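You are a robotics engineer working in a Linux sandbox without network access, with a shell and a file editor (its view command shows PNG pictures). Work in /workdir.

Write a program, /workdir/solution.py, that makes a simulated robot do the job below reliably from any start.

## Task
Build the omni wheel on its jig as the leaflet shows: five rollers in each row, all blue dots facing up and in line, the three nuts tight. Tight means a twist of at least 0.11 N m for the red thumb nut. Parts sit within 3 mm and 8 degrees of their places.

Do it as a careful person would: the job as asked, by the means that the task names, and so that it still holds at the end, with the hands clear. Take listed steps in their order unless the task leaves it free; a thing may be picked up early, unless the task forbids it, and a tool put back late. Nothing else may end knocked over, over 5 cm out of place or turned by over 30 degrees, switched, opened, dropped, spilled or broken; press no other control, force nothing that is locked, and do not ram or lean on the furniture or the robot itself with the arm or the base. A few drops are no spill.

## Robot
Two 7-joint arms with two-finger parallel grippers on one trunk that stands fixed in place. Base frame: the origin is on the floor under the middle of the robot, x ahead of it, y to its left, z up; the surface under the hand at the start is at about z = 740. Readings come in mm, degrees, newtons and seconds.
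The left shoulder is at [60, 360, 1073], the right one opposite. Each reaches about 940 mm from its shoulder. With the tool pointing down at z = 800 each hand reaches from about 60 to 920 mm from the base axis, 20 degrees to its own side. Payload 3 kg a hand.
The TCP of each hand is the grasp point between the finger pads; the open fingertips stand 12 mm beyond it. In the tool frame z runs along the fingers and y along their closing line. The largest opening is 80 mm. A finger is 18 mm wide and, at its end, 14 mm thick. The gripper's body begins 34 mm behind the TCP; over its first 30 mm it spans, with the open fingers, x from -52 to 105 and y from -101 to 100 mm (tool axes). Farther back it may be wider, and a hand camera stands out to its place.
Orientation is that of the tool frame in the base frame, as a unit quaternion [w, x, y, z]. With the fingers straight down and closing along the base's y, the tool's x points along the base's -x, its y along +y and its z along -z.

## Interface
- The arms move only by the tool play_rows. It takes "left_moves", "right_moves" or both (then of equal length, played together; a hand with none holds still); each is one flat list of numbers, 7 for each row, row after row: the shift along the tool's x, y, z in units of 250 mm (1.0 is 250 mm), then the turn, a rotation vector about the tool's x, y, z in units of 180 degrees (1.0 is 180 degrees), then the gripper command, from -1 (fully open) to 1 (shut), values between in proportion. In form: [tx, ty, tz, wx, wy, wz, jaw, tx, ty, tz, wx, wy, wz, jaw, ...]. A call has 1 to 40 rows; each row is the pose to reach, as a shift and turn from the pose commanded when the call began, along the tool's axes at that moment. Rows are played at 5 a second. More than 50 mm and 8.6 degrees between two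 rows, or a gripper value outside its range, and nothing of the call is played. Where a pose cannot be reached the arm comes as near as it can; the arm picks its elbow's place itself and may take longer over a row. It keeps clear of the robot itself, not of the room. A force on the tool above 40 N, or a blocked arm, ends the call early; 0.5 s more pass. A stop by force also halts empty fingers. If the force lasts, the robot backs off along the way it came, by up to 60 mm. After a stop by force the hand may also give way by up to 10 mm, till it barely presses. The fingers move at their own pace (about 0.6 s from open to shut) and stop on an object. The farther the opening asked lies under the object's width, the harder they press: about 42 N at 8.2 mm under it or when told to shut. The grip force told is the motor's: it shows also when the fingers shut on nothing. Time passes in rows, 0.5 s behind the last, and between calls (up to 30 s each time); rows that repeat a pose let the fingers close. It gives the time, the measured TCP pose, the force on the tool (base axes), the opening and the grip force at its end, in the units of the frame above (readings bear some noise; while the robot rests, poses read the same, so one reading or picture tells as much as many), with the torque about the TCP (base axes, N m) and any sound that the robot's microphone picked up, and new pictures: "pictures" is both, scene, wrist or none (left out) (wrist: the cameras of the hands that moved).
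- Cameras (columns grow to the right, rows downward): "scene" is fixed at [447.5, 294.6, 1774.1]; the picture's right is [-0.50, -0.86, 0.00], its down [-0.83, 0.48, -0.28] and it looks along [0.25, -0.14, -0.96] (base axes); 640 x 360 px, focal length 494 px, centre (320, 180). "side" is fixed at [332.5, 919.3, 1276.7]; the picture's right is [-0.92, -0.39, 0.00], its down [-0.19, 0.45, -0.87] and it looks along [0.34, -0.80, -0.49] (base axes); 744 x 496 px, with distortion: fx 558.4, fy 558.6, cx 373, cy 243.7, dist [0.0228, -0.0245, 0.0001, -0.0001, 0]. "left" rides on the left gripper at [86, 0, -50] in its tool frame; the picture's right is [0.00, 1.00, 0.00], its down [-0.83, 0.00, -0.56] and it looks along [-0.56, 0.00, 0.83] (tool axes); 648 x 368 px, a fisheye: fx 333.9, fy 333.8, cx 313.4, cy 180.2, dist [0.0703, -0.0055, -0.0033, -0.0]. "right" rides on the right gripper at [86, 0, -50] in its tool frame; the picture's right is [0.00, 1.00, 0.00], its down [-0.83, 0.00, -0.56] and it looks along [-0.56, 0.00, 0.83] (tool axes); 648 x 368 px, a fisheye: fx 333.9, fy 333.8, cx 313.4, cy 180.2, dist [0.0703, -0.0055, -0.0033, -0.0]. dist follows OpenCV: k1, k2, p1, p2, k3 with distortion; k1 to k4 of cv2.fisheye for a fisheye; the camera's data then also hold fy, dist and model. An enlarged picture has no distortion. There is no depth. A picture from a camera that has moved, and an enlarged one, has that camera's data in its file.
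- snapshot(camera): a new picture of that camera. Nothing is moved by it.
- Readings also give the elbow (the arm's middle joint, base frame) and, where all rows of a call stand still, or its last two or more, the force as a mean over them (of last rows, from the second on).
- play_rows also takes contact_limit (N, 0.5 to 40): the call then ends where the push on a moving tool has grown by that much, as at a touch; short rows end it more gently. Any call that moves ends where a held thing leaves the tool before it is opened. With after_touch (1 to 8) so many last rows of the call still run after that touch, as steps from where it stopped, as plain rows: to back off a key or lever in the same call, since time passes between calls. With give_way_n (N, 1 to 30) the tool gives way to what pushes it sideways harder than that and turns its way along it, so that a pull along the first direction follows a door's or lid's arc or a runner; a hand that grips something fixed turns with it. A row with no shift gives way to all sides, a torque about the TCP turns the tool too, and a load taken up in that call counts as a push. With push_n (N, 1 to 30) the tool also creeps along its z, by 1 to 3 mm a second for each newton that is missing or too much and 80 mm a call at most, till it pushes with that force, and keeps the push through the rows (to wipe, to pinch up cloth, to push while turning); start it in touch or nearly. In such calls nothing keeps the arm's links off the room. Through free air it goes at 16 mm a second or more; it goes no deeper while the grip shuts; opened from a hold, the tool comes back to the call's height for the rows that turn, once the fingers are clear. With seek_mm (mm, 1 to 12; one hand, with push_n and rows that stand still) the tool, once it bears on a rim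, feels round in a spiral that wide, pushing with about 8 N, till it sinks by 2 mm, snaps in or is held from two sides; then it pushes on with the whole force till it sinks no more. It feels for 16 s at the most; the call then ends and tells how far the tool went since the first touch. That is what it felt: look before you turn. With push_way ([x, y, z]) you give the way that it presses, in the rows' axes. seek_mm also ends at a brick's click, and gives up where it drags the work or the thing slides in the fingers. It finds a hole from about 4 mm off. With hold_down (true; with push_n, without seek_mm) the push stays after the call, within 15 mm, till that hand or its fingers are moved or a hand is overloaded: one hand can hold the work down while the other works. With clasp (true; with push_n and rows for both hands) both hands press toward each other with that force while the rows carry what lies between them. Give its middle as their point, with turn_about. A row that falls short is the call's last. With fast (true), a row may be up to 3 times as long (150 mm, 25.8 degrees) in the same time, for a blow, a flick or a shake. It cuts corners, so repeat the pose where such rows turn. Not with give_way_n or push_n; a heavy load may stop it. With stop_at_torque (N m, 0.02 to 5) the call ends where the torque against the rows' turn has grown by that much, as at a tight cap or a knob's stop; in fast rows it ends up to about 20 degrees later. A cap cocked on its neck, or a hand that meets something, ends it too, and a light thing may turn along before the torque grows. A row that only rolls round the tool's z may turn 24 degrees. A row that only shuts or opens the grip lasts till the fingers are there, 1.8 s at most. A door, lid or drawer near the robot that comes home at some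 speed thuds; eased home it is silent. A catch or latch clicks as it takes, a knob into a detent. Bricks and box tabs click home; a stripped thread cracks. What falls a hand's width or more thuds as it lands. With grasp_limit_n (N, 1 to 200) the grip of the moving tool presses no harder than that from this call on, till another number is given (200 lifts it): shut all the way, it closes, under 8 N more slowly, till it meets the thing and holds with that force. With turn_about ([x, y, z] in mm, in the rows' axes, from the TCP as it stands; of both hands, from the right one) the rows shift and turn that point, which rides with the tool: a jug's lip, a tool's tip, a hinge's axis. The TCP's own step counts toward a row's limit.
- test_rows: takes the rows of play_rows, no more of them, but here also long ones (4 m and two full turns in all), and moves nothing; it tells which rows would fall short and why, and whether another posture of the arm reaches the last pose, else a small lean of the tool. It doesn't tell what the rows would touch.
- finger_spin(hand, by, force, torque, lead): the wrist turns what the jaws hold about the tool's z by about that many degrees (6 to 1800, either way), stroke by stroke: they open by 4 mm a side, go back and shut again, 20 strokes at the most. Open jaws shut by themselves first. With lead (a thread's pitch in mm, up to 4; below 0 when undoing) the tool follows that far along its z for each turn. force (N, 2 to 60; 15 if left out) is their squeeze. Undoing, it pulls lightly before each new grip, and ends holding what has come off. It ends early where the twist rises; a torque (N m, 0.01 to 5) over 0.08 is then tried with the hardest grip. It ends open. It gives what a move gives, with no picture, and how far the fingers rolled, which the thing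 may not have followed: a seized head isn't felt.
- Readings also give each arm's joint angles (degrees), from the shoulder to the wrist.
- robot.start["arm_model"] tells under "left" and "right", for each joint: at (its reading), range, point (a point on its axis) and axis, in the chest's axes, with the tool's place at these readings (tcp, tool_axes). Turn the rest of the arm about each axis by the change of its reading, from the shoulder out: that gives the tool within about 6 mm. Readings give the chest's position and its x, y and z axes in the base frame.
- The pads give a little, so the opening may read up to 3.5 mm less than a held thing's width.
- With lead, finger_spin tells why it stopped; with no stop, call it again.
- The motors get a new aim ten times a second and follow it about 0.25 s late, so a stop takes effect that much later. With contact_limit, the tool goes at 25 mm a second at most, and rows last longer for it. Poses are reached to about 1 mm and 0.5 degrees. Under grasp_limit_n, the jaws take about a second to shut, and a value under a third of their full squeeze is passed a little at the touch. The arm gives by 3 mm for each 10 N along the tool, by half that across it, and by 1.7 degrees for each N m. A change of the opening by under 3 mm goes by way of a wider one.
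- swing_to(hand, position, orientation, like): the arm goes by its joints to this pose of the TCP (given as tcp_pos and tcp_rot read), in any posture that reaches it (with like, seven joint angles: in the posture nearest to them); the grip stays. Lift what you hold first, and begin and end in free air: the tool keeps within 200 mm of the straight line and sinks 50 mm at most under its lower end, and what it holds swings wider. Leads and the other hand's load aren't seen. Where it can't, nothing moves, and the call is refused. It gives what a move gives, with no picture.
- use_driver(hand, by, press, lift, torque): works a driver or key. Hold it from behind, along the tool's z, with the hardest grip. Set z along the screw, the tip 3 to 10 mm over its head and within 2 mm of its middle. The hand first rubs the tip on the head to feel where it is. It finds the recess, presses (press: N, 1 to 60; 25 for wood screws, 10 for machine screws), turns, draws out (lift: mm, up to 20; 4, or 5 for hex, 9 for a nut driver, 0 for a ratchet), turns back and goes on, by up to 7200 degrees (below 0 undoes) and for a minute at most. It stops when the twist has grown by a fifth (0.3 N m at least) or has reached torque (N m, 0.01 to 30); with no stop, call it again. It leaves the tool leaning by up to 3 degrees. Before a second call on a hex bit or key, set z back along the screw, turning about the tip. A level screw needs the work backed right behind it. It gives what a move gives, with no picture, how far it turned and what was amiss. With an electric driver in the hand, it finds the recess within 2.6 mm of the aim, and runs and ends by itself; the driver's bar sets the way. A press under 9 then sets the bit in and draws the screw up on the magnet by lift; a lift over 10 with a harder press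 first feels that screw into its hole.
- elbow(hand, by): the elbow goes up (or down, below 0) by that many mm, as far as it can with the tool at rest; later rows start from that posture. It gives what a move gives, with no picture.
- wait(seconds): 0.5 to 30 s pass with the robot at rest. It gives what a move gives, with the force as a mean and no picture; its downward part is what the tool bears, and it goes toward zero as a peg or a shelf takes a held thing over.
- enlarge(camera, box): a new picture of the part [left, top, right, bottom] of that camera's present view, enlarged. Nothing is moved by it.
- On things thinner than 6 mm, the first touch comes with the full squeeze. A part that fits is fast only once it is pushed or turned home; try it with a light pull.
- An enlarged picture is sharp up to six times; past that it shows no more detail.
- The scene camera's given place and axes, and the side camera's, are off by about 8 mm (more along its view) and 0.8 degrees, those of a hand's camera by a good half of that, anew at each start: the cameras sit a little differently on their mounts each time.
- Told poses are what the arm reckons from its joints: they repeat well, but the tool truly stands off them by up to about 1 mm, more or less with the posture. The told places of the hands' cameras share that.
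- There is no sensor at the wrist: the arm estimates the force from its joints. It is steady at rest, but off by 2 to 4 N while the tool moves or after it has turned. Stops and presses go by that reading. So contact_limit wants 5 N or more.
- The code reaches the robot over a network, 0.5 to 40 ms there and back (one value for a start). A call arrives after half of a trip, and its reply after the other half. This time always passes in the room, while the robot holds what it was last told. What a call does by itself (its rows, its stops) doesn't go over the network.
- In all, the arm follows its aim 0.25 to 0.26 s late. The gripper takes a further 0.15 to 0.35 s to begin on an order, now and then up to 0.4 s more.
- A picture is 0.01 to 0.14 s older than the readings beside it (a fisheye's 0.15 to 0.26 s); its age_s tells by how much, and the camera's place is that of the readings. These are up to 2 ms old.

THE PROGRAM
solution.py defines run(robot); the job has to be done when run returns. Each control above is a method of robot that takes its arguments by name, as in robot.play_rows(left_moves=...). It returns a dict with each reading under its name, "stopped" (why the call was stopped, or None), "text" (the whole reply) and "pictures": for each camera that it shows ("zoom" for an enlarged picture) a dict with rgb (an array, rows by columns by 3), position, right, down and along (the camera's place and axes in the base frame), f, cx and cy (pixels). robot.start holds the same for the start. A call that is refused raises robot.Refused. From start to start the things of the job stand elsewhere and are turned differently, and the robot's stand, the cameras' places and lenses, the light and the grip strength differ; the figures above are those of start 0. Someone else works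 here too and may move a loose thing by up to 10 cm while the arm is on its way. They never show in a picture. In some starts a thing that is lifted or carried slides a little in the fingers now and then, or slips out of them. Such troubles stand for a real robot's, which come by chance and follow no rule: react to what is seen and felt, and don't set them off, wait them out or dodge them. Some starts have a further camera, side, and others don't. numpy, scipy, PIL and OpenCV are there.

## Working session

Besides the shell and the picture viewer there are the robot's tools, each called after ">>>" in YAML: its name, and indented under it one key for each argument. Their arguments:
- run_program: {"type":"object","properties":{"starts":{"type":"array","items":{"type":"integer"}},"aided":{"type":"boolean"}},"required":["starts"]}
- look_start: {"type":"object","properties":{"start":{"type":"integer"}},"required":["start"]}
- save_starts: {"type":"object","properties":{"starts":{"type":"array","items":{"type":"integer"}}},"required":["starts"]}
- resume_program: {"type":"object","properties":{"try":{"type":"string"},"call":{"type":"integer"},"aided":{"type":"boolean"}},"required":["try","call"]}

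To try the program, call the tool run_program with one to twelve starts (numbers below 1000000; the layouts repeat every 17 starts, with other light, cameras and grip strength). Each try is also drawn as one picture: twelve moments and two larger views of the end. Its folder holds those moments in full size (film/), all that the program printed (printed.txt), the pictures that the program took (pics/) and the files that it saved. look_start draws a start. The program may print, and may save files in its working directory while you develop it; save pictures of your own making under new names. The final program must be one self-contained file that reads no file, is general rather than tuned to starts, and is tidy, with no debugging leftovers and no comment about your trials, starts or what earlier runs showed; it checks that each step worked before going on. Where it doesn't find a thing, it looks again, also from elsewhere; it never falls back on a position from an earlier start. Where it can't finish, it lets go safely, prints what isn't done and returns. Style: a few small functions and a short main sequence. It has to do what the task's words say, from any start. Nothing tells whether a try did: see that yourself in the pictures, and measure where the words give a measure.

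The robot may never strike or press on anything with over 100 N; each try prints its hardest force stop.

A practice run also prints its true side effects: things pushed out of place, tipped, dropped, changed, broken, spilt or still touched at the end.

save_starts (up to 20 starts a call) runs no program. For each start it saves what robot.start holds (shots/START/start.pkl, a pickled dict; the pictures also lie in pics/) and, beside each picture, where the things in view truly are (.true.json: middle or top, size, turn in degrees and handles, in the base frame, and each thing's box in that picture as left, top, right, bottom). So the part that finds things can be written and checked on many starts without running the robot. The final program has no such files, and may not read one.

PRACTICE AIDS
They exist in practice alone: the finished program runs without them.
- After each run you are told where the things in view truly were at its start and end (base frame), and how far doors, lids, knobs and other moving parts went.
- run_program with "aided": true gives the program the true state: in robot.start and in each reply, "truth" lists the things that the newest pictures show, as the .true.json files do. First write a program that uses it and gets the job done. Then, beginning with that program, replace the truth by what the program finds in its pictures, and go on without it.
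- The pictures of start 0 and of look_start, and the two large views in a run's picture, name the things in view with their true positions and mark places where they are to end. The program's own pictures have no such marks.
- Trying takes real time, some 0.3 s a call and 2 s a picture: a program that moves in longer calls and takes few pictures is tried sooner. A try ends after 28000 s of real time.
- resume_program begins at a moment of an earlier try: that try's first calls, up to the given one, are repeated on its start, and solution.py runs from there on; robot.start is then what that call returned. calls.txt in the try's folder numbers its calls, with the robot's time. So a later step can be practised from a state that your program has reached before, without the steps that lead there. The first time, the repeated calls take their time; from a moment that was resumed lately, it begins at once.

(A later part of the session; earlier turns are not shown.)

```bash
cd /workdir/runs; for s in 17 19; do echo == $s; sed -n '/STEP nut/,$p' 023_start$s/log.txt | cut -c1-250 | head -90; done
```

```text
== 17
[524|1031] STEP nut
[524|1031] PICK nut [492.7 344.  747.4  -1.   89.3]
[527|1037]    rec v146 nut [493. 344. 747.] -> nut [492.6 344.3 745.9  -1.   88. ] 0.82
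[537|1050] PICKED nut left grip 5 w 12.9 [509.4 344.  785.   -1.  152. ] J [5.6, 28.0, -3.5, 124.6, 2.4, 55.6, -1.0]
[544|1062]   play left False miss [-1.58  0.3  -1.92 -0.09  0.02  0.15] F [1.7, 1.6, 1.5] w 12.9 ['stopped in row 9 (left hand): contact']
[546|1067]    rec v147 nut [457.  25. 749.] -> nut [454.3  19.7 746.9   0.    0.5] 1.0
[546|1067] PUT [434.9  -0.7 805.8  49.9 150. ]
[546|1067] PICK nut [456.1  21.7 745.7   0.    0.5]
[551|1073]    rec v148 nut [456.  22. 746.] -> nut [454.5  21.4 745.4  -0.    0.7] 0.96
[558|1083] PICKED nut left grip 0 w 13.3 [453.9  21.6 786.2 -30.  179.3] J [45.1, 26.4, -3.8, 132.3, 4.2, 20.9, 7.5]
[562|1092]   load v149 1.00 [ 0.25 -0.19 -0.15  0.    0.06 -0.  ]
[562|1094]   wheel v150 0.90 [ 0.29 -0.17 38.48 -2.29]
[565|1099]   lined [  0.14   0.07 -10.17   0.15  -0.12   0.07]
[568|1102] FITTED nut 13 left twist -13 [ 0.07 -0.25 -1.47  0.15 -0.12  0.07] F [1.3, -0.6, -1.0]
[570|1106] Trying again: the nut doesn't take the thread from this end.
[580|1120]    rec v151 nut [457.  -0. 746.] -> nut [456.9   0.5 745.9  -0.    0.7] 0.96
[580|1120] PUT [456.9   0.  809.7 -42.2 180. ]
[582|1123]   wheel v152 0.92 [ 0.54 -0.29 38.47 -2.17]
[582|1125]   SEAT 12 False 6.1 v153 0.01 [ 0.83 -0.65  6.08 -0.01 -0.01  0.02]
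[582|1126]   SEAT 13 False -0.0 v154 0.00 [ 0.77 -0.6  -0.02  0.01  0.01  0.02]
[582|1127]   SEAT 14 False 0.2 v155 0.00 [0.22 0.33 0.21 0.01 0.   0.01]
[582|1128] SURVEY missing [0, 0, 0, 0] n 3
[582|1128] PICK nut [457.    0.4 745.7  -0.  179.3]
[586|1131]   swing left 3.6s [-0.29 -0.36 -0.1  -0.    0.11 -0.23] [-11.1, -43.6, -0.3, 166.4, -0.2, 57.4, -11.0] []
[591|1137]    rec v157 nut [457.   0. 746.] -> nut [458.1  -1.5 745.7  -0.    0.6] 0.97
[599|1146] PICKED nut right grip 45 w 12.9 [ 469.1  -20.9  784.4 -240.   149.5] J [44.6, 30.1, -10.3, 124.8, 62.4, 41.2, -138.5]
[605|1155]   play right False miss [ 0.59 -0.1   0.07  0.    0.06 -0.09] F [-0.4, -0.5, -0.8] w 12.9 ['stopped in row 9 (right hand): contact']
[608|1159]    rec v158 nut [457.   0. 749.] -> nut [ 454.7    2.6  746.8 -226.2   91.4] 0.99
[608|1159] PUT [ 427.9   32.2  801.1 -227.8  140. ]
[608|1159] PICK nut [ 454.7    2.6  747.5 -226.2   88.6]
[611|1164]    rec v159 nut [455.   3. 748.] -> nut [ 453.9    3.   745.5 -225.2   90.4] 1.0
[618|1171] PICKED nut right grip 1 w 12.5 [ 465.9   -8.9  787.5 -225.2  160.4] J [50.4, 30.0, -12.2, 123.7, 44.3, 37.7, -133.1]
[627|1184]    rec v160 nut [457.   0. 749.] -> nut [454.    4.2 737.6   0.    0. ] 1.0
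[627|1184] PUT [ 428.6   31.2  798.9 -227.8  140. ]
[627|1184] PICK nut [454.    4.4 745.6   0.    0. ]
[633|1190]   swing right 4.4s [ 0.5  -0.5  -0.1   0.23  0.23 -0.  ] [-11.6, -44.0, -0.1, 166.5, -0.3, 57.6, -11.5] []
[638|1196]    rec v161 nut [454.   4. 746.] -> nut [453.7   4.1 744.7  -0.    0.6] 0.96
[645|1204] PICKED nut left grip 0 w 12.9 [453.    5.  786.2 -45.  179.4] J [21.9, 29.1, 17.7, 129.4, -20.3, 23.5, 11.6]
[650|1213]   load v162 1.00 [ 0.7  -0.17 -0.56  0.    0.1  -0.  ]
[650|1215]   wheel v163 0.89 [-0.21 -0.5  37.71 -2.34]
[657|1226]   lined [  0.53   0.07 -10.22   0.09  -0.33   0.27]
[658|1233]   play left False miss [ 0.71  1.01 -2.89  0.37 -0.   -0.01] F [-0.4, 0.8, 1.3] w 12.9 ['stopped in row 6 (left hand): contact']
[660|1239]   load v164 1.00 [ 0.85 -0.04 -0.42  0.    0.14 -0.  ]
[660|1240]   wheel v165 0.90 [-0.34 -0.19 37.71 -0.4 ]
[667|1252]   lined [-0.09 -0.85 -9.57  0.06  0.39  0.06]
[669|1261]   play left False miss [ 0.11 -0.52 -2.46  0.06  0.3   0.07] F [-1.3, -1.2, -0.2] w 12.9 ['stopped in row 7 (left hand): contact']
[671|1269]   load v166 1.00 [ 0.89 -0.11 -0.59  0.    0.2  -0.  ]
[671|1270]   wheel v167 0.90 [-0.34 -0.45 37.57 -0.23]
[674|1276]   lined [ -0.23  -0.16 -10.04  -0.15  -0.38  -0.24]
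[676|1284]   play left False miss [-0.11  0.56 -3.05 -0.09  0.17 -0.22] F [-0.9, 0.1, 0.4] w 12.9 ['stopped in row 6 (left hand): contact']
[678|1298] Trying again: the nut doesn't go in.
[682|1335]   play left False miss [ -5.99   3.19 -31.9   -1.14  -1.04  -0.71] F [-0.1, -0.2, -0.1] w 13.3 ['stopped in row 19 (left hand): the force on the tool passed its limit at 44 N (the readings are from after the stop); the commanded pose is no
[682|1335] Trying again: the hand isn't free.
[684|1346]   play left False miss [ -3.21   2.69 -31.4   -1.27  -0.74  -0.1 ] F [3.8, 0.8, -2.6] w 13.3 ['stopped in row 5 (left hand): the force on the tool passed its limit at 40 N (the readings are from after the stop); the commanded pose is now t
[684|1346] Trying again: the hand isn't free.
[686|1358]   play left False miss [ -2.87   1.58 -31.4   -1.12  -0.67  -0.24] F [2.9, 1.2, -2.6] w 13.3 ['stopped in row 5 (left hand): the force on the tool passed its limit at 46 N (the readings are from after the stop); the commanded pose is now t
[686|1358] Trying again: the hand isn't free.
[687|1369]   play left False miss [ -2.05   0.7  -31.    -1.08  -0.57  -0.24] F [1.1, 0.2, -1.9] w 13.3 ['stopped in row 5 (left hand): the force on the tool passed its limit at 43 N (the readings are from after the stop); the commanded pose is now t
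[687|1369] Trying again: the hand isn't free.
[688|1381]   play left False miss [ -1.08  -0.32 -30.9   -1.21  -0.27  -0.35] F [1.1, 0.1, -1.1] w 13.3 ['stopped in row 5 (left hand): the force on the tool passed its limit at 47 N (the readings are from after the stop); the commanded pose is now t
[688|1381] Trying again: the hand isn't free.
== 19
[498|880] STEP nut
[498|880] PICK nut [820.6 151.1 753.7  -0.    0.7]
[502|885]   swing right 3.4s [ 0.7  -0.2   0.3  -0.11  0.11 -0.11] [-11.2, -43.9, -0.6, 166.6, -0.4, 57.4, -11.5] []
[507|891]    rec v113 nut [821. 151. 754.] -> nut [821.5 150.1 752.3  -0.    0.7] 0.98
[516|902] PICKED nut left grip 0 w 12.9 [820.1 150.5 794.2 -15.  179.3] J [10.9, 67.6, 8.5, 52.6, -9.1, 59.6, 3.7]
[520|912]   load v114 0.99 [ 0.08  1.1  -0.39  0.    0.09  0.  ]
[520|913]   wheel v115 0.87 [ 0.45 -0.37 38.1   0.18]
[526|927]   lined [  0.07  -0.07 -10.11   0.08  -0.15  -0.09]
[528|935]   play left False miss [ 0.6  -0.49 -2.39  0.12 -0.11 -0.18] F [-0.4, 0.7, 0.7] w 12.9 ['stopped in row 7 (left hand): contact']
[528|935] FITTED nut 13 left twist -2 [ 0.29 -0.08 -4.81  0.08 -0.15 -0.09] F [-0.4, 0.7, 0.7]
[536|983]   SEAT 13 True 3.1 v116 0.97 [ 1.49  0.79  3.11  0.13 -0.27 -0.09]
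[536|983] SCREW
[542|991]   wheel v117 0.90 [ 0.56  0.17 38.06 -0.65]
[542|992]   SEAT 13 True 4.2 v118 0.98 [-0.06  0.1   4.24 -0.06  0.29  0.06]
[556|1030]    stroke left 0.00 g 17.4 [] e [-0.05  0.95 -0.42] F [-3.8, -4.4, 6.6]
[563|1065]    stroke left 0.00 g 17.3 [] e [-0.99  0.9  -0.92] F [-5.5, -2.8, 8.1]
[570|1097]    stroke left 0.00 g 16.7 [] e [-0.8   0.85 -0.52] F [-5.0, -4.2, 8.0]
[576|1125]    stroke left 0.00 g 16.9 [] e [-1.09  0.93 -0.72] F [-4.0, -3.4, 7.4]
[582|1149]    stroke left 0.00 g 15.3 [] e [-0.63  0.7  -0.52] F [-5.1, -5.7, 6.3]
[588|1176]    stroke left 0.00 g 15.2 [] e [-0.9   0.88 -0.82] F [-5.8, -4.3, 7.4]
[595|1205]    stroke left 0.00 g 16.8 [] e [-0.9   0.88 -0.12] F [-4.3, -3.6, 7.7]
[602|1236]    stroke left 0.00 g 17.0 [] e [-0.61  0.8  -1.02] F [-3.9, -3.3, 7.0]
[607|1264]    stroke left 0.00 g 15.5 [] e [-0.61  0.8  -0.52] F [-5.9, -3.5, 8.2]
[613|1291]    stroke left 0.00 g 14.9 [] e [-0.54  0.67 -0.32] F [-3.6, -3.7, 7.2]
[620|1321]    stroke left 0.00 g 17.0 [] e [-0.63  0.7  -0.82] F [-4.6, -3.5, 6.4]
[625|1341]    stroke left 0.00 g 17.4 [] e [ 0.48  0.6  -0.31] F [0.3, -5.8, 4.3]
[637|1398]    stroke left 0.18 g 29.2 [12.9, 13.3, 13.7, 12.9, 12.9, 13.7, 13.3, 12.9, 13.7, 13.3] e [ 0.6   0.67 -0.51] F [-1.6, -5.9, 4.1]
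[640|1402]   wheel v119 0.93 [ 0.95  0.68 38.01 -1.91]
[640|1404]   SEAT 13 True -0.5 v120 0.95 [-0.47  0.3  -0.51 -0.15  0.29  0.01]
[640|1404] TIGHT
[640|1404] PICK nut [426.6  26.4 745.7  -0.    0.6]
[642|1408]    rec v121 nut [427.  26. 746.] -> nut [427.3  26.3 744.5  -0.    0.5] 0.95
[650|1417] PICKED nut left grip 0 w 12.9 [426.4  27.2 786.2 -45.  179.5] J [22.5, 24.9, 16.5, 136.8, -20.1, 19.7, 11.4]
[654|1427]   load v122 1.00 [ 1.88 -0.02 -0.01 -0.    0.27  0.  ]
[654|1428]   wheel v123 0.93 [ 0.87  0.82 37.96 -1.89]
[661|1440]   lined [-0.02 -0.67 -9.42 -0.14  0.09 -0.19]
[664|1449] FITTED nut 14 left twist 58 [ 0.46 -0.3  -4.92 -0.03  0.12 -0.06] F [-2.1, -1.8, 4.5]
[672|1493]   SEAT 14 True 4.1 v124 0.98 [ 1.36  0.24  4.07  0.01 -0.32 -0.42]
[672|1493] SCREW
[678|1500]   wheel v125 0.95 [ 0.94  0.63 37.93 -1.34]
[678|1502]   SEAT 14 True 4.1 v126 1.00 [ 0.19  0.05  4.06  0.18  0.31 -0.18]
[692|1533]    stroke left 0.00 g 16.6 [] e [-3.21 -0.1  -0.75] F [-7.4, -9.3, 10.5]
[698|1559]    stroke left 0.00 g 15.8 [] e [-3.56  0.54 -1.65] F [-10.3, -8.3, 10.7]
[704|1580]    stroke left 0.00 g 15.2 [] e [-2.22  0.16 -0.96] F [-8.0, -9.5, 11.0]
[710|1602]    stroke left 0.00 g 14.4 [] e [-1.44  0.36 -0.86] F [-6.3, -6.7, 11.2]
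[717|1626]    stroke left 0.00 g 15.4 [] e [-1.65  0.29 -0.66] F [-5.7, -7.6, 10.0]
[724|1652]    stroke left 0.00 g 17.2 [] e [-1.44  0.36 -0.66] F [-6.9, -7.9, 9.9]
[730|1674]    stroke left 0.00 g 16.8 [] e [-1.3   0.07 -0.56] F [-4.2, -9.0, 8.5]
[736|1697]    stroke left 0.00 g 17.2 [] e [-2.93  0.18 -0.95] F [-6.8, -8.1, 10.9]
[742|1721]    stroke left 0.00 g 17.1 [] e [-2.64  0.17 -0.76] F [-8.2, -6.6, 11.5]
[749|1748]    stroke left 0.00 g 18.0 [] e [-1.09  0.14 -0.76] F [-4.7, -7.2, 10.5]
[755|1771]    stroke left 0.00 g 15.4 [] e [-1.8   0.15 -0.76] F [-7.6, -6.1, 9.1]
[761|1788]    stroke left 0.00 g 16.7 [] e [-0.32 -0.51 -0.56] F [-3.4, -5.7, 9.2]
[772|1833]    stroke left 0.17 g 29.0 [12.9, 12.9, 13.7, 13.3, 12.9, 13.7, 13.3, 12.9, 13.3, 13.3] e [-0.04 -0.52  0.13] F [-6.1, -5.2, 10.6]
[775|1837]   wheel v127 0.95 [ 1.21  0.53 38.21 -1.75]
[775|1838]   SEAT 14 True -0.9 v128 0.95 [-0.13  0.12 -0.86 -0.1   0.45  0.24]
[775|1838] TIGHT
[775|1839] PICK nut [366.8   1.  745.7   0.    0.5]
[780|1843]   swing left 2.9s [0.26 0.52 0.5  0.11 0.11 0.11] [-11.5, -43.6, -0.5, 166.5, -0.3, 57.2, -11.8] []
[784|1847]    rec v129 nut [367.   1. 746.] -> nut [367.4   1.5 744.7   0.    0.5] 0.98
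[792|1856] PICKED nut right grip 0 w 13.3 [366.7   0.7 786.2  60.  179.5] J [28.2, 23.1, 17.8, 140.9, -22.9, 17.8, 6.6]
[796|1861]   play right False miss [-8.73 90.58  7.4  -0.37 -0.65 37.11] F [0.2, -1.6, -0.9] w 0.0 ['heard: thud', 'stopped in row 17 (right hand): the held thing left the tool; the commanded pose is now the measured one']
[796|1861] Trying again: the right hand didn't arrive: stopped in row 17 (right hand): the held thing left the tool; the commanded pose is now the measured one.
[804|1869]   wheel v130 0.97 [ 1.23  0.48 38.27 -1.76]
[804|1870]   SEAT 12 False 6.4 v131 0.01 [ 1.2  -0.97  6.36 -0.   -0.01  0.02]
[804|1871]   SEAT 13 True -1.7 v132 0.93 [ 0.21 -0.17 -1.66 -0.43  0.04  0.27]
[804|1873]   SEAT 14 True -1.7 v133 0.93 [ 0.03  0.05 -1.72  0.17  0.61  0.09]
[807|1879]    rec v136 nut [594.  18. 755.] -> nut [594.3  19.9 742.    0.    0.7] 0.9
[807|1879] SURVEY missing [0, 0, 0, 0] n 1
[807|1879] PICK nut [593.8  17.2 753.7   0.    0.7]
[812|1885]    rec v137 nut [594.  17. 754.] -> nut [592.3  17.3 754.    0.    1.1] 0.96
[821|1895] PICKED nut right grip 15 w 13.3 [576.8  17.2 794.    0.  159. ] J [44.2, 37.2, -9.5, 115.5, -33.6, 12.3, 69.4]
[829|1907]    rec v138 nut [457. 100. 746.] -> nut [455.7 102.4 746.4   0.    1.1] 0.97
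[829|1907] PUT [433.9  98.3 808.4   4.2 160. ]
[829|1907] PICK nut [456.6 102.5 745.7   0.    1.1]
[833|1912]   swing right 2.7s [ 0.1  -0.2  -0.3   0.23 -0.11 -0.  ] [-11.5, -44.0, -0.2, 166.7, -0.4, 57.2, -11.4] []
[836|1916]    rec v139 nut [457. 102. 746.] -> nut [457.7 102.  743.7  -0.    0.5] 0.95
[845|1926] PICKED nut left grip 0 w 13.7 [456.4 103.1 786.2 -45.  179.5] J [15.8, 22.5, 14.1, 141.1, -17.7, 17.5, 0.5]
[850|1936]   load v140 1.00 [ 2.14  0.03 -0.28 -0.    0.2  -0.  ]
[850|1937]   wheel v141 0.96 [ 1.2   0.39 37.99 -1.75]
[857|1947]   lined [  0.32   0.01 -10.53  -0.01   0.13   0.18]
[862|1965]   load v142 1.00 [ 0.89  0.18 -0.67 -0.   -0.45 -0.  ]
[862|1967]   wheel v143 0.96 [ 1.18  0.65 38.    0.82]
[869|1978]   lined [ 0.61 -0.56 -9.83 -0.34 -0.02 -0.  ]
[871|1989]   play left False miss [ 1.44 -0.92 -2.94 -0.13 -0.06  0.24] F [-0.8, -0.2, 1.8] w 12.9 ['stopped in row 8 (left hand): contact']
[873|2003]   load v144 0.87 [ 1.58  0.81 -5.48 -0.   -0.7  -0.  ]
[873|2003] Trying again: the nut has slid in the fingers.
[878|2033]   play left False miss [-49.4   52.28 -60.8   -0.2   -1.15  -7.16] F [2.3, -3.8, 7.6] w 0.0 ['stopped in row 20 (left hand): the force on the tool passed its limit at 45 N (the readings are from after the stop); the commanded pose is now t
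[878|2033] Trying again: the hand isn't free.
[884|2047]    rec v146 nut [612. -12. 755.] -> None
```

View /workdir/runs/023_start19/film.png

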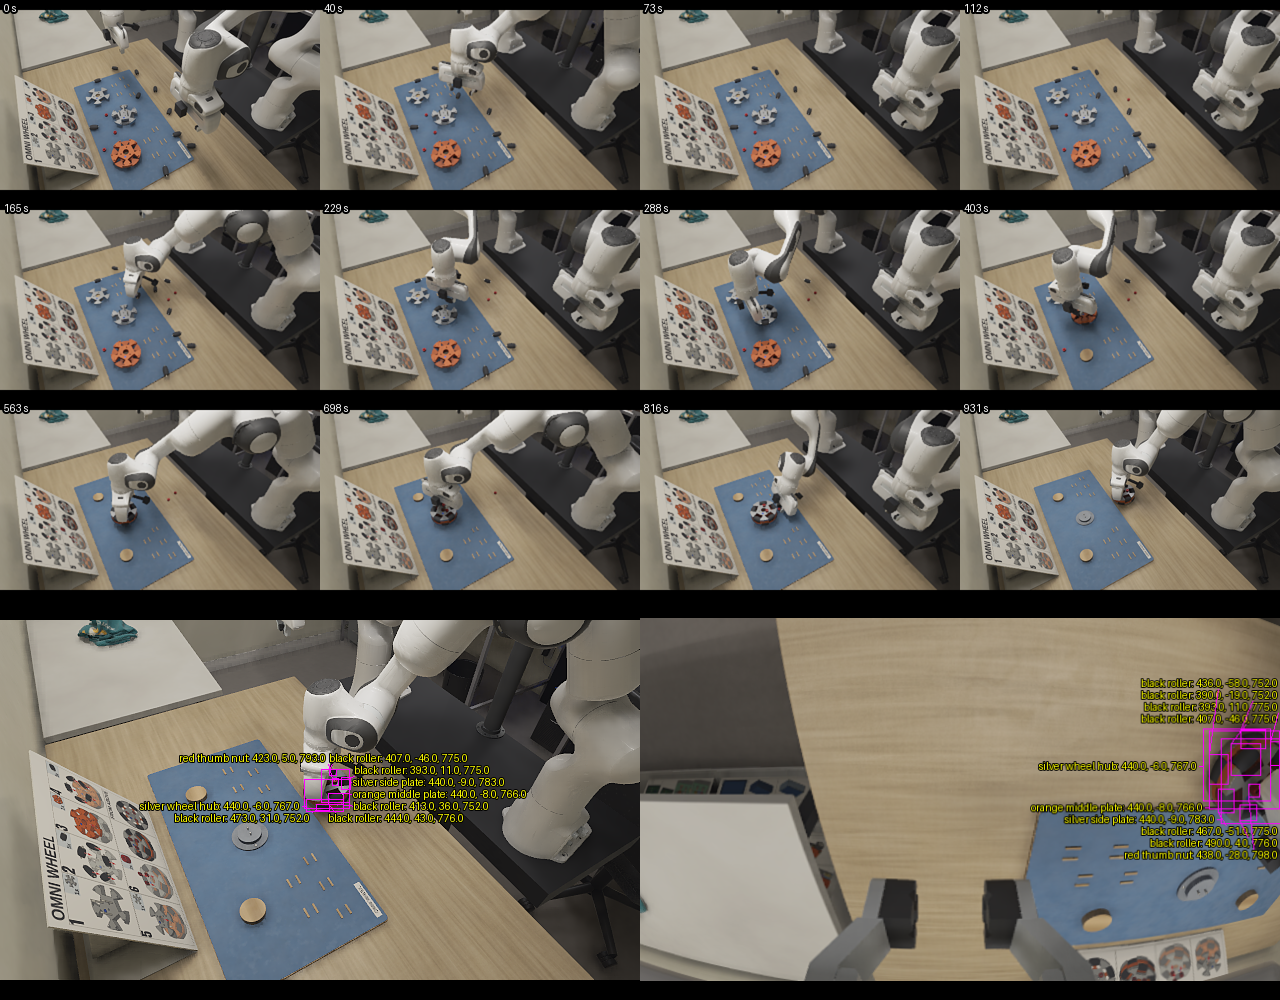

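```bash
cd /workdir/runs; for s in 23 24; do echo == $s; sed -n '/STEP nut/,$p' 023_start$s/log.txt | grep -v "swing\|rec v" | awk '/stroke.*\[\]/{n++; if(n%4!=1) next} {print}' | cut -c1-220 | head -100; done
```

```text
== 23
[500|935] STEP nut
[500|936] PICK nut [532.4 -85.7 753.7  -0.    0.9]
[510|951] PICKED nut right grip 0 w 12.9 [531.6 -85.3 794.2  30.  179.4] J [13.8, 28.8, 14.8, 127.3, -17.4, 25.0, 12.4]
[517|965]   load v112 1.00 [ 0.65  0.74 -0.11 -0.    0.28 -0.  ]
[517|967]   wheel v113 0.91 [-0.37 -0.27 38.32  0.7 ]
[524|981]   lined [ 0.25 -0.36 -9.95 -0.33  0.04  0.22]
[526|991]   play right False miss [ 0.08 -0.43 -2.82 -0.3   0.06  0.13] F [0.2, -0.7, 0.8] w 12.9 ['stopped in row 8 (right hand): contact']
[526|991] FITTED nut 14 right twist 176 [ 0.32 -0.09 -4.95 -0.33  0.04  0.22] F [0.2, -0.7, 0.8]
[534|1026]   SEAT 14 True 3.8 v114 0.99 [-0.81  0.25  3.75 -0.12  0.41 -0.28]
[534|1026] SCREW
[540|1033]   wheel v115 0.91 [-0.29 -0.47 38.25  0.84]
[540|1035]   SEAT 14 True 4.2 v116 1.00 [-0.34  0.22  4.24 -0.34 -0.17 -0.24]
[551|1069]    stroke right 0.00 g 15.7 [] e [-0.68  0.42 -0.05] F [2.3, 5.5, 2.3]
[576|1166]    stroke right 0.00 g 15.9 [] e [-0.18  0.22  0.05] F [-0.6, 0.9, 1.5]
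[600|1274]    stroke right 0.00 g 16.2 [] e [0.46 0.16 0.15] F [-1.3, 2.1, 1.1]
[631|1425]    stroke right 0.00 g 31.8 [13.3, 13.3, 13.3, 13.3, 13.3, 13.3, 12.9, 12.9, 13.3, 13.7] e [-0.48  1.06  0.15] F [-2.2, 3.6, 1.7]
[642|1489]    stroke right 0.18 g 29.4 [13.7, 12.9, 13.3, 13.7, 12.9, 13.3, 13.7, 12.9, 13.3, 13.7] e [0.31 0.58 0.15] F [-2.4, 2.2, 2.3]
[645|1492]   wheel v117 0.92 [-0.59 -0.41 38.26 -0.89]
[645|1494]   SEAT 14 True -0.5 v118 0.91 [-0.04 -0.14 -0.53 -0.5  -0.1  -0.11]
[645|1494] TIGHT
[645|1494] PICK nut [453.8  24.7 745.7  -0.    0.7]
[667|1516] PICKED nut left grip 0 w 12.9 [453.6  24.9 786.2 -45.  179.3] J [20.6, 27.3, 17.2, 132.5, -20.2, 21.9, 9.7]
[671|1526]   load v120 0.87 [-0.06 -1.45 -1.11  0.    0.36  0.  ]
[671|1527]   wheel v121 0.91 [-0.24 -0.83 38.11 -0.91]
[678|1540]   lined [-0.13  0.49 -9.5   0.16 -0.15  0.31]
[680|1551] FITTED nut 13 left twist -8 [ 0.01  0.53 -4.7   0.16 -0.15  0.31] F [-2.0, -1.4, 3.7]
[688|1596]   SEAT 13 True 2.8 v122 0.95 [ 0.7   0.96  2.81  0.16 -0.26 -0.14]
[688|1596] SCREW
[694|1603]   wheel v123 0.91 [-0.32 -1.03 38.11 -0.6 ]
[694|1604]   SEAT 13 True 4.2 v124 0.98 [-0.07 -0.5   4.22 -0.16  0.3  -0.25]
[708|1637]    stroke left 0.00 g 15.8 [] e [ 0.55 -0.77 -0.95] F [2.4, 1.5, -0.2]
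[734|1725]    stroke left 0.00 g 16.2 [] e [-0.27 -0.75 -1.25] F [-1.3, -0.5, -2.7]
[759|1824]    stroke left 0.00 g 15.2 [] e [-0.04 -1.03 -1.25] F [1.9, 0.7, 3.2]
[789|1959]    stroke left 0.19 g 31.4 [13.7, 13.3, 12.9, 12.9, 12.9, 13.3, 13.7, 12.9, 13.3, 13.7] e [-0.15 -1.41 -1.45] F [-2.2, 2.5, 1.5]
[792|1963]   wheel v125 0.92 [-0.32 -1.03 38.15 -1.88]
[792|1964]   SEAT 13 True -0.5 v126 0.90 [-0.23 -0.7  -0.48 -0.29  0.17  0.13]
[792|1964] TIGHT
[792|1964] PICK nut [426.8 -50.7 745.7   0.    0.6]
[803|1977] PICKED nut left grip 0 w 13.3 [426.3 -49.4 786.2 -45.  179.4] J [30.2, 30.4, 16.3, 126.1, -19.5, 25.2, 17.2]
[809|1987]   load v128 0.97 [ 0.14 -1.07 -0.83 -0.   -0.12  0.  ]
[809|1988]   wheel v129 0.93 [-0.21 -1.08 37.97 -1.86]
[813|1994]   lined [  0.22  -0.12 -10.1   -0.13  -0.24   0.12]
[815|2002]   play left False miss [ 0.64 -0.26 -4.1  -0.   -0.11 -0.01] F [0.5, 1.5, 2.1] w 13.7 ['stopped in row 6 (left hand): contact']
[817|2010]   load v130 0.99 [ 0.7  -1.05 -1.69 -0.   -0.74 -0.  ]
[817|2011]   wheel v131 0.94 [-0.35 -0.74 37.78  1.13]
[824|2023]   lined [-0.09  0.18 -9.82 -0.08  0.22  0.11]
[827|2035]   play left False miss [-0.7  -0.27 -2.96  0.13  0.11  0.03] F [-0.8, -0.2, 0.6] w 13.7 ['stopped in row 8 (left hand): contact']
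[829|2051]   load v132 0.87 [-0.64 -1.58 -1.81 -0.   -1.44  0.  ]
[829|2053]   wheel v133 0.11 [-0.35 -0.74 37.78  1.13]
[831|2063]   play left False miss [  0.19  -0.8  -17.25   0.45   0.31   1.36] F [0.1, 0.2, -4.6] w 12.9 ['stopped in row 6 (left hand): contact']
[831|2063] Trying again: something is in the way of the nut.
[838|2087]   play left False miss [-1.65  0.64 -4.3  -0.11  0.04 -0.39] F [1.1, 0.9, 0.0] w 12.9 ['stopped in row 8 (left hand): contact']
[841|2091] PUT [458.2  -0.6 814.  -42.2 180. ]
[844|2095]   wheel v135 0.07 [-0.35 -0.74 37.78  1.13]
[844|2097]   SEAT 12 False -0.1 v136 0.00 [-0.62 -1.1  -0.1   0.27 -0.09 -0.04]
[844|2099]   SEAT 13 False 0.6 v137 0.00 [-1.46 -0.81  0.56 -0.06 -0.03  0.02]
[844|2101]   SEAT 14 False -0.0 v138 0.00 [-0.69  0.35 -0.05  0.01  0.   -0.04]
[844|2105] SURVEY missing [0, 0, 0, 0] n 3
[844|2105] PICK nut [758.4  72.8 807.5  -0.    1.2]
[862|2205] PICKED nut left grip 0 w 12.9 [757.4  72.7 849.7  15.  178.1] J [20.5, 52.7, 3.3, 70.4, -5.0, 58.2, 40.3]
[866|2237]   load v143 0.25 [ 0.4  -1.15 -2.87  0.   -0.38  0.  ]
[866|2247]   wheel v144 0.09 [-0.35 -0.74 37.78  1.13]
[874|2297]   lined [-0.04 -0.04 -9.57  0.33  0.06  0.1 ]
[876|2308]   play left False miss [ 1.07 -0.53 -7.18 -0.07  0.04  0.04] F [-0.3, -0.2, -4.8] w 12.9 ['stopped in row 5 (left hand): contact']
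[878|2322]   load v145 0.23 [ 0.48 -1.22 -2.9   0.   -0.67  0.  ]
[878|2331]   wheel v146 0.09 [-0.35 -0.74 37.78  1.13]
[886|2379]   lined [ -0.18  -0.65 -10.23   0.02   0.25   0.22]
[887|2391]   play left False miss [ 0.16 -0.14 -7.25 -0.09  0.05  0.05] F [-1.6, -0.8, -6.1] w 12.9 ['stopped in row 5 (left hand): contact']
[889|2406]   load v147 0.22 [ 0.92 -1.19 -3.45  0.   -0.86  0.  ]
[889|2416]   wheel v148 0.10 [-0.35 -0.74 37.78  1.13]
[893|2438]   lined [-0.11 -0.1  -9.69  0.05 -0.11  0.22]
[895|2449]   play left False miss [-0.36  0.38 -5.91 -0.25 -0.19 -0.22] F [-0.4, -1.2, -5.4] w 12.9 ['stopped in row 6 (left hand): contact']
[897|2462] Trying again: the nut doesn't go in.
[900|2493]   play left False miss [ -6.23   1.35 -30.6   -0.53  -0.91  -0.17] F [-0.1, -2.1, -5.3] w 12.9 ['stopped in row 16 (left hand): the force on the tool passed its limit at 40 N (the readings are from after the s
[900|2493] Trying again: the hand isn't free.
[902|2509]   play left False miss [ -4.68   1.97 -30.6   -0.36  -0.73  -0.17] F [-2.6, 1.6, -2.0] w 12.9 ['stopped in row 5 (left hand): the force on the tool passed its limit at 46 N (the readings are from after the sto
[902|2509] Trying again: the hand isn't free.
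[904|2526]   play left False miss [ -3.25   1.55 -30.3   -0.53  -1.27  -0.53] F [-2.3, -0.6, -3.9] w 12.9 ['stopped in row 5 (left hand): the force on the tool passed its limit at 47 N (the readings are from after the st
[904|2526] Trying again: the hand isn't free.
[905|2542]   play left False miss [ -1.29   2.23 -29.8   -0.25  -0.76   0.05] F [-4.1, 1.4, -1.3] w 12.9 ['stopped in row 5 (left hand): the force on the tool passed its limit at 45 N (the readings are from after the sto
[905|2542] Trying again: the hand isn't free.
[906|2558]   play left False miss [ -1.26   2.09 -29.7   -0.13  -1.16   0.05] F [-1.9, 1.4, -4.1] w 12.9 ['stopped in row 5 (left hand): the force on the tool passed its limit at 41 N (the readings are from after the sto
[906|2558] Trying again: the hand isn't free.
[908|2576]   play left False miss [ -1.63   2.61 -29.9    0.04  -0.62  -0.06] F [-2.9, -0.3, -3.1] w 12.9 ['stopped in row 5 (left hand): the force on the tool passed its limit at 40 N (the readings are from after the st
[908|2576] Trying again: the hand isn't free.
[909|2594]   play left False miss [ -1.52   2.77 -29.8    0.16  -1.01  -0.17] F [-4.9, 0.2, -0.1] w 12.9 ['stopped in row 5 (left hand): the force on the tool passed its limit at 42 N (the readings are from after the sto
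[909|2594] Trying again: the hand isn't free.
== 24
[446|838] STEP nut
[446|838] PICK nut [694.2 171.4 753.8   0.    1.4]
[462|859] PICKED nut left grip 0 w 12.9 [694.3 172.8 794.2 -60.  179.4] J [6.3, 42.2, 10.9, 100.7, -11.4, 37.9, -36.4]
[464|868]   load v116 0.20 [-0.48 -1.99 -0.13  0.   -0.19 -0.  ]
[464|872]   wheel v117 0.90 [-0.06 -0.33 38.   -0.09]
[468|876]   lined [ -0.21  -0.24 -10.06   0.    -0.03  -0.36]
[470|887] FITTED nut 13 left twist -3 [ 0.4   0.21 -4.76  0.   -0.03 -0.36] F [-0.9, 1.0, 4.5]
[478|934]   SEAT 13 True 3.4 v118 0.99 [ 0.78  1.07  3.38  0.11 -0.2  -0.24]
[478|934] SCREW
[484|941]   wheel v119 0.92 [-0.26 -0.66 37.99  0.05]
[484|943]   SEAT 13 True 4.1 v120 1.00 [-0.07 -0.17  4.08 -0.02  0.31 -0.04]
[496|978]    stroke left 0.00 g 16.1 [] e [ 1.75 -1.05 -0.17] F [2.0, 1.3, -3.4]
[519|1083]    stroke left 0.00 g 15.3 [] e [ 0.81 -1.11 -0.27] F [1.7, 3.7, -2.6]
[543|1188]    stroke left 0.00 g 15.8 [] e [ 1.25 -1.02 -0.47] F [3.2, 1.0, -4.1]
[571|1320]    stroke left 0.17 g 27.6 [12.9, 12.9, 13.3, 13.7, 12.9, 13.3, 13.7, 12.9, 13.3, 13.7] e [-0.36 -1.63 -0.37] F [-4.1, 3.6, -3.0]
[574|1323]   wheel v121 0.92 [-0.56 -0.9  37.89 -2.19]
[574|1325]   SEAT 13 True -0.3 v122 0.95 [-0.03 -0.4  -0.33 -0.04  0.34 -0.11]
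[574|1325] TIGHT
[574|1325] PICK nut [ 725.6 -204.5  753.7    0.     0.4]
[589|1343] PICKED nut right grip 0 w 12.9 [ 725.7 -205.9  794.2   60.   179.4] J [5.1, 45.4, 8.8, 94.3, -8.5, 40.8, -42.3]
[594|1356]   load v124 1.00 [ 2.27  0.38 -0.37 -0.    0.46 -0.  ]
[594|1357]   wheel v125 0.92 [-0.48 -0.66 38.11 -2.15]
[600|1366]   lined [  0.23   0.23 -10.02  -0.24   0.43   0.05]
[602|1375]   play right False miss [ 0.22 -0.33 -2.72 -0.19  0.01  0.04] F [0.5, -0.2, 0.2] w 12.9 ['stopped in row 7 (right hand): contact']
[602|1375] FITTED nut 14 right twist 176 [ 0.24  0.01 -4.82 -0.21  0.32  0.02] F [0.5, -0.2, 0.2]
[610|1423]   SEAT 14 True 4.0 v126 1.00 [-0.84  0.69  3.98 -0.01  0.42  0.08]
[610|1423] SCREW
[616|1430]   wheel v127 0.94 [-0.65 -0.91 38.12 -1.59]
[616|1431]   SEAT 14 True 4.4 v128 0.98 [-0.38  0.11  4.43 -0.21 -0.22  0.04]
[631|1464]    stroke right 0.00 g 16.1 [] e [-2.1   0.05 -0.18] F [4.2, 7.3, -0.6]
[656|1561]    stroke right 0.00 g 15.0 [] e [-0.98 -0.12  0.12] F [0.9, 2.7, -1.4]
[680|1650]    stroke right 0.00 g 16.2 [] e [-0.63 -0.2   0.32] F [1.7, 1.8, -1.6]
[702|1719]    stroke right 0.00 g 15.5 [] e [0.23 0.06 0.12] F [-2.7, -0.3, -0.3]
[714|1770]    stroke right 0.17 g 27.9 [12.9, 12.9, 13.7, 13.7, 12.9, 13.3, 13.7, 12.9, 13.3, 13.7] e [ 0.45  0.41 -0.18] F [-1.6, 1.2, -1.6]
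[717|1774]   wheel v129 0.94 [-0.76 -1.53 38.25 -1.87]
[717|1775]   SEAT 14 True -0.1 v130 0.89 [-0.3   0.04 -0.13 -0.23 -0.25  0.24]
[717|1775] TIGHT
[717|1775] Trying again: no nut is within reach.
[723|1781]   wheel v131 0.95 [-0.69 -1.24 37.86 -1.85]
[723|1782]   SEAT 12 False -0.3 v132 0.00 [ 1.28 -1.03  6.37  0.02  0.   -0.01]
[723|1784]   SEAT 13 True -1.0 v133 0.89 [ 0.43 -0.75 -1.03 -0.46  0.02  0.25]
[723|1785]   SEAT 14 True -1.6 v134 0.94 [-0.92  0.3  -1.56  0.04  0.64 -0.17]
[727|1793] SURVEY missing [0, 0, 0, 0] n 1
[727|1793] PICK nut [588.7 202.  753.7   0.    0.9]
[738|1805]   play left False miss [-0.01  0.43 -0.93 -0.06  0.25 -0.2 ] F [0.7, -1.4, 0.3] w 24.2 ['stopped in row 10 (left hand): contact']
[741|1811] PICKED nut left grip 0 w 12.9 [588.1 203.4 794.2 -30.  179.4] J [5.1, 28.6, 10.3, 126.4, -11.5, 25.4, -5.1]
[745|1819]   load v140 1.00 [-0.91 -0.67 -1.16  0.   -0.11 -0.  ]
[745|1820]   wheel v141 0.95 [-0.88 -1.37 37.87 -1.92]
[752|1830]   lined [ -0.53  -0.04 -10.18   0.     0.1   -0.19]
[754|1840] FITTED nut 12 left twist 37 [-0.6   0.36 -4.68  0.    0.1  -0.19] F [-1.8, 0.8, 3.5]
[762|1878]   SEAT 12 True 3.7 v142 0.98 [-0.3  -0.    3.69  0.11  0.45 -0.08]
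[762|1878] SCREW
[768|1885]   wheel v143 0.97 [-0.46 -1.56 37.87 -2.09]
[768|1886]   SEAT 12 True 3.8 v144 1.00 [ 0.66  0.42  3.82 -0.21 -0.43 -0.05]
[799|1987]    stroke left 0.00 g 16.6 [] e [ 2.83 -1.48  0.13] F [0.5, 0.9, -0.8]
[823|2080]    stroke left 0.00 g 16.4 [] e [ 1.73 -1.21  0.94] F [-1.5, 0.8, -1.5]
[853|2228]    stroke left 0.00 g 27.6 [13.3, 13.3, 13.3, 13.3, 13.3, 13.3, 13.3, 13.3, 13.3, 13.3] e [ 2.53 -1.29  0.13] F [0.1, 0.5, -3.0]
[864|2295]    stroke left 0.17 g 27.9 [13.7, 13.7, 13.7, 13.3, 12.9, 12.9, 13.7, 13.3, 12.9, 13.7] e [-0.05 -0.92  0.44] F [-4.1, -0.7, -2.2]
[867|2299]   wheel v145 0.96 [-0.62 -2.   38.07 -2.3 ]
[867|2301]   SEAT 12 True -0.3 v146 0.94 [ 0.45  0.51 -0.33 -0.   -0.24  0.11]
[867|2301] TIGHT
[867|2301] SCREW
[870|2305]   wheel v147 0.97 [-0.89 -2.04 37.97 -2.27]
[870|2307]   SEAT 13 True -0.5 v148 0.92 [-0.15 -0.46 -0.55 -0.28  0.22  0.05]
[889|2378]    stroke left 0.17 g 27.8 [13.7, 12.9, 12.9, 13.7, 13.3, 12.9, 13.7, 13.3, 12.9, 13.7] e [-0.5  -1.78  0.54] F [-5.5, 2.1, 0.1]
[892|2383]   wheel v149 0.97 [-0.89 -2.08 38.   -2.3 ]
[892|2384]   SEAT 13 True -0.4 v150 0.94 [-0.14 -0.37 -0.4   0.07  0.42 -0.22]
[892|2384] TIGHT
[892|2384] SCREW
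[895|2389]   wheel v151 0.97 [-0.94 -1.89 37.93 -2.33]
[895|2391]   SEAT 14 True -0.3 v152 0.93 [-0.67  0.32 -0.29  0.28  0.25 -0.1 ]
[911|2457]    stroke left 0.17 g 28.1 [13.7, 12.9, 12.9, 13.7, 13.3, 12.9, 13.7, 13.3, 12.9, 13.7] e [ 0.37 -0.    0.35] F [-5.6, -4.3, -3.8]
[914|2462]   wheel v153 0.98 [-0.7  -2.11 37.92 -2.34]
[914|2463]   SEAT 14 True -0.5 v154 0.94 [-0.81  0.38 -0.55  0.31  0.22 -0.1 ]
[914|2463] TIGHT
[917|2468]   wheel v155 0.99 [-1.12 -2.09 38.13 -2.33]
[917|2470]   SEAT 12 True -1.3 v156 0.94 [ 0.89  0.23 -1.27 -0.22 -0.38  0.37]
[917|2471]   SEAT 13 True -1.0 v157 0.93 [ 0.01 -0.53 -1.04 -0.33  0.72  0.42]
[917|2473]   SEAT 14 True -1.8 v158 0.96 [-0.19  0.94 -1.84  0.48 -0.08  0.  ]
[921|2478] YAW [('red thumb ', [695.0, 28.0, 817.0], -9.0, 0), ('silver whe', [673.0, 29.0, 791.0], -92.0, 0)]
[931|2506] YAW 16N [('red thumb ', [695.0, 28.0, 817.0], -9.0, 0), ('silver whe', [673.0, 29.0, 791.0], -92.0, 0)]
[935|2525] YAW full [('red thumb ', [695.0, 28.0, 817.0], -11.0, 0), ('silver whe', [673.0, 29.0, 791.0], -92.0, 0)]
[939|2531] YAW [('red thumb ', [664.0, 47.0, 817.0], -98.0, 0), ('silver whe', [673.0, 29.0, 791.0], -92.0, 0)]
[946|2554] YAW 16N [('red thumb ', [664.0, 47.0, 817.0], -97.0, 0), ('silver whe', [673.0, 29.0, 791.0], -91.0, 0)]
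[951|2577] YAW full [('red thumb ', [664.0, 47.0, 817.0], -99.0, 0), ('silver whe', [673.0, 29.0, 791.0], -92.0, 0)]
[956|2583] YAW [('red thumb ', [663.0, 11.0, 817.0], -80.0, 0), ('silver whe', [673.0, 29.0, 791.0], -92.0, 0)]
[967|2611] YAW 16N [('red thumb ', [663.0, 11.0, 817.0], -80.0, 0), ('silver whe', [673.0, 29.0, 791.0], -92.0, 0)]
[972|2630] YAW full [('red thumb ', [663.0, 11.0, 817.0], -80.0, 0), ('silver whe', [673.0, 29.0, 791.0], -92.0, 0)]
[973|2632] The wheel is built.
```

```bash
cd /workdir/runs; grep -n -B32 -A30 "has left its seat" 023_start17/log.txt | cut -c1-200 | head -90
```

```text
76-[186|338] PICKED roller left grip 0 w 33.1 [589.8  25.  807.2 -84.  179.8] J [-0.9, 43.0, 34.9, 107.4, -37.1, 41.2, -28.2]
77-[189|344]   load v56 0.98 [ 1.97 -0.07 -1.55 -0.15 -0.    0.09]
78-[189|346]   wheel v57 0.97 [-1.13 -0.33 36.36 -0.69]
79-[195|355]   lined [ -0.26  -0.44 -14.99   0.2    0.18  -0.13]
80-[197|360]   play left False miss [ 0.84  0.14 -0.55  0.01  0.21 -0.1 ] F [-0.4, -1.4, 1.8] w 33.1 ['stopped in row 7 (left hand): contact']
81-[197|360] FITTED roller 2 left twist -17 [ 0.14 -0.24 -0.89  0.13 -0.04 -0.13] F [-0.4, -1.4, 1.8]
82-[200|366]   SEAT 2 True 1.4 v58 0.77 [ 0.03  0.11  1.36  0.23 -0.03 -0.1 ]
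83-[200|367] PICK roller [459.9  66.2 751.4  39.3   0.2]
84-[205|371]   swing left 2.6s [ 0.61 -0.46  0.1  -0.11  0.    0.  ] [-11.9, -43.9, 0.6, 166.6, 0.4, 57.2, -11.7] []
85-[209|378]    rec v59 roller [460.  66. 751.] -> roller [460.3  66.3 751.   39.6   0. ] 0.86
86-[217|388] PICKED roller right grip 0 w 33.1 [460.1  66.2 799.2  39.6 180. ] J [24.6, 33.8, 21.2, 118.4, -22.5, 31.5, 22.1]
87-[220|395]   load v60 0.96 [-0.36 -0.45 -0.2   0.04 -0.   -0.31]
88-[220|396]   wheel v61 0.93 [ 0.07 -0.12 38.12 -0.5 ]
89-[227|406]   lined [ -0.47   0.62 -15.39   0.15  -0.06   0.42]
90-[229|410]   play right False miss [-0.54  0.06 -3.96  0.14 -0.09  0.04] F [0.2, -1.0, 0.7] w 33.1 ['stopped in row 8 (right hand): contact']
91-[229|410] FITTED roller 3 right twist -3 [-0.47  0.62 -2.49  0.04 -0.1   0.21] F [0.2, -1.0, 0.7]
92-[232|417]   SEAT 3 True 1.9 v62 0.60 [ 1.47 -0.76  1.91  0.23 -0.   -0.09]
93-[232|417] PICK roller [462.7 -34.2 751.4  82.9   0.2]
94-[237|422]   swing right 3.2s [ 0.3  -0.3  -0.1   0.   -0.11  0.11] [-11.8, -44.1, 0.1, 166.7, 0.1, 57.4, -11.8] []
95-[241|428]    rec v63 roller [463. -34. 751.] -> roller [462.3 -34.5 750.5  82.7   0.3] 0.85
96-[250|439] PICKED roller left grip 0 w 33.1 [462.1 -34.  799.2 -97.3 179.7] J [25.5, 30.9, 17.6, 123.0, -19.1, 28.5, -40.0]
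97-[254|446]   load v64 0.94 [-1.    1.09 -0.68  1.07 -0.   -1.11]
98-[254|448]   wheel v65 0.93 [-0.23 -0.91 37.96 -1.11]
99-[261|459]   lined [  0.31  -0.08 -14.77  -0.12   0.37  -0.27]
100-[262|462] FITTED roller 4 left twist -49 [ 0.08 -0.05 -0.57 -0.22  0.44 -0.27] F [-1.0, -1.8, 1.8]
101-[266|468]   SEAT 4 True 0.1 v66 0.96 [-0.77 -0.08  0.14  0.26 -0.02 -0.54]
102-[269|473]   wheel v67 0.95 [-0.12 -0.32 37.96 -1.25]
103-[269|474]   SEAT 0 True 0.3 v68 0.82 [-0.11  0.5   0.33 -0.25  0.06 -0.3 ]
104-[269|476]   SEAT 1 False 2.2 v69 0.46 [-2.62  0.42  6.47  0.21 -0.03 -2.82]
105-[269|478]   SEAT 2 True 0.7 v70 0.88 [ 0.34  0.05  0.71 -0.79  0.04  0.15]
106-[269|479]   SEAT 3 True 0.2 v71 0.78 [ 0.35 -0.87  0.23  0.13  0.04  0.02]
107-[269|481]   SEAT 4 True 0.4 v72 0.81 [-0.57  0.13  0.42  0.16 -0.01 -0.36]
108:[269|481] Trying again: a roller has left its seat.
109-[271|484]   wheel v73 0.93 [-0.11 -0.27 37.98 -1.23]
110-[271|485]   SEAT 0 True 0.4 v74 0.85 [-0.1   0.42  0.36 -0.45  0.05 -0.49]
111-[271|487]   SEAT 1 True 1.9 v75 0.66 [-1.02  1.07  1.94  0.04 -0.02  0.51]
112-[271|489]   SEAT 2 True 0.9 v76 0.88 [ 0.33  0.12  0.9  -0.84  0.    0.14]
113-[271|491]   SEAT 3 True 0.4 v77 0.76 [ 0.34 -0.9   0.39  0.13  0.03 -0.01]
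114-[271|492]   SEAT 4 True 0.4 v78 0.80 [-0.54  0.1   0.38  0.16 -0.01 -0.39]
115-[271|494] SURVEY missing [0, 0, 0, 0] n 10
116-[273|498]   wheel v80 0.95 [-0.12 -0.27 37.99 -1.23]
117-[273|499]   SEAT 0 True 0.4 v81 0.85 [-0.1   0.42  0.36 -0.46  0.05 -0.5 ]
118-[273|501]   SEAT 1 False 2.0 v82 0.19 [-1.34 -0.68  5.   -0.04 -0.01  0.77]
119-[273|503]   SEAT 2 True 0.7 v83 0.89 [ 0.31  0.07  0.72 -0.82  0.04  0.15]
120-[273|505]   SEAT 3 True 0.4 v84 0.77 [ 0.34 -0.89  0.37  0.13  0.03 -0.02]
121-[273|506]   SEAT 4 True 0.4 v85 0.81 [-0.53  0.1   0.38  0.18 -0.01 -0.37]
122:[273|506] Trying again: a roller has left its seat.
123-[276|509]   wheel v86 0.94 [-0.11 -0.28 37.98 -1.23]
124-[276|511]   SEAT 0 True 0.4 v87 0.86 [-0.1   0.41  0.37 -0.46  0.06 -0.5 ]
125-[276|512]   SEAT 1 False 2.0 v88 0.31 [-2.15 -0.31  5.49  0.12 -0.06 -1.97]
126-[276|514]   SEAT 2 True 0.7 v89 0.88 [ 0.31  0.07  0.72 -0.8   0.04  0.13]
127-[276|515]   SEAT 3 True 0.4 v90 0.75 [ 0.32 -0.9   0.37  0.13  0.03  0.  ]
128-[276|517]   SEAT 4 True 0.4 v91 0.80 [-0.53  0.1   0.39  0.18 -0.01 -0.38]
129-[276|521]    rec v93 roller [689. 175. 783.] -> None
130-[276|523]    rec v94 roller [689. 268. 783.] -> None
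131-[288|543]    rec v99 roller [696. 174. 755.] -> roller [693.2 177.4 775.7  70.9   0.2] 0.78
132-[288|543] SURVEY missing [0, 0, 0, 0] n 11
133-[288|543] PICK roller [693.2 177.4 775.7  70.9   0.2]
134-[293|551]    rec v100 roller [693. 177. 776.] -> roller [692.6 178.4 776.5  71.    0.2] 0.97
135-[302|573] PICKED roller left grip 0 w 33.1 [692.4 178.4 824.3  71.  179.8] J [30.8, 39.4, -15.9, 101.7, 15.3, 40.7, 77.4]
136-[303|578]   load v101 0.87 [ 0.01 -1.86 -2.5  -0.1  -0.   -0.02]
137-[303|579]   wheel v102 0.84 [ 0.34  0.43 38.86 -1.85]
138-[306|582]   lined [ -0.22   0.16 -15.    -0.11  -0.03  -0.06]
139-[308|586] FITTED roller 1 left twist 86 [ 0.61  0.08 -0.5  -0.11 -0.03 -0.06] F [0.9, 0.5, 0.6]
140-[311|591]   SEAT 1 True 0.6 v103 0.99 [-0.33  0.05  0.55 -0.1  -0.01  0.16]
141-[315|597]   wheel v104 0.96 [ 0.11 -0.11 38.2  -1.97]
142-[315|598]   SEAT 0 True 0.1 v105 0.90 [ 0.15  0.11  0.07 -0.45  0.04 -0.24]
143-[315|600]   SEAT 1 True 1.7 v106 0.66 [-0.81  1.15  1.69  0.05 -0.04  0.52]
144-[315|602]   SEAT 2 True 0.5 v107 0.89 [ 0.05 -0.47  0.52 -0.64  0.09  0.04]
145-[315|603]   SEAT 3 True 0.5 v108 0.77 [ 0.19 -0.84  0.5   0.13  0.04 -0.4 ]
146-[315|605]   SEAT 4 True 0.4 v109 0.83 [-0.57  0.13  0.4   0.16 -0.03 -0.41]
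147-[315|605] STEP middle plate
148-[315|605] PICK middle plate [748.4 320.4 784.8  -0.1   0.2]
149-[318|610]    rec v110 middle plate [748. 320. 785.] -> middle plate [748.  320.  785.4  -0.    0.4] 0.96
150-[326|622] PICKED middle plate left grip 8 w 56.2 [761.5 309.9 820.4 -36.  179.6] J [3.7, 45.5, 0.7, 88.9, -1.7, 45.5, -30.8]
151-[329|631]   load v111 0.96 [ 0.34  0.19 -0.13 -0.59 -0.19 -0.39]
152-[330|633]   lined [  0.53   0.12 -42.22   0.01  -0.24   0.06]
```

```bash
cd /workdir/dev; cat show.py; python3 show.py 400 023_start17 67 68 69 75 82 71 62 58 && cp /tmp/a.png /tmp/b.png; python3 show.py 400 023_start17 149 150 162 163 164 165 166 167
```

```text
exec(open('/workdir/dev/load.py').read())
size_=int(sys.argv[1]); ims=[]
for a in sys.argv[2:]:
    if 'start' in a: run=a; N=notes(run); continue
    i=int(a); v=lv(run,i); it=[(PART[n['found'][0]],n['found'][1]) for n in N if n['id']==i and n.get('found')]
    im=draw(v,it); cv2.putText(im,run.split('start')[1]+':'+a,(5,30),0,1,(0,255,255),2); ims.append(im)
sheet(ims,size=size_,cols=max(1,1600//size_))
```

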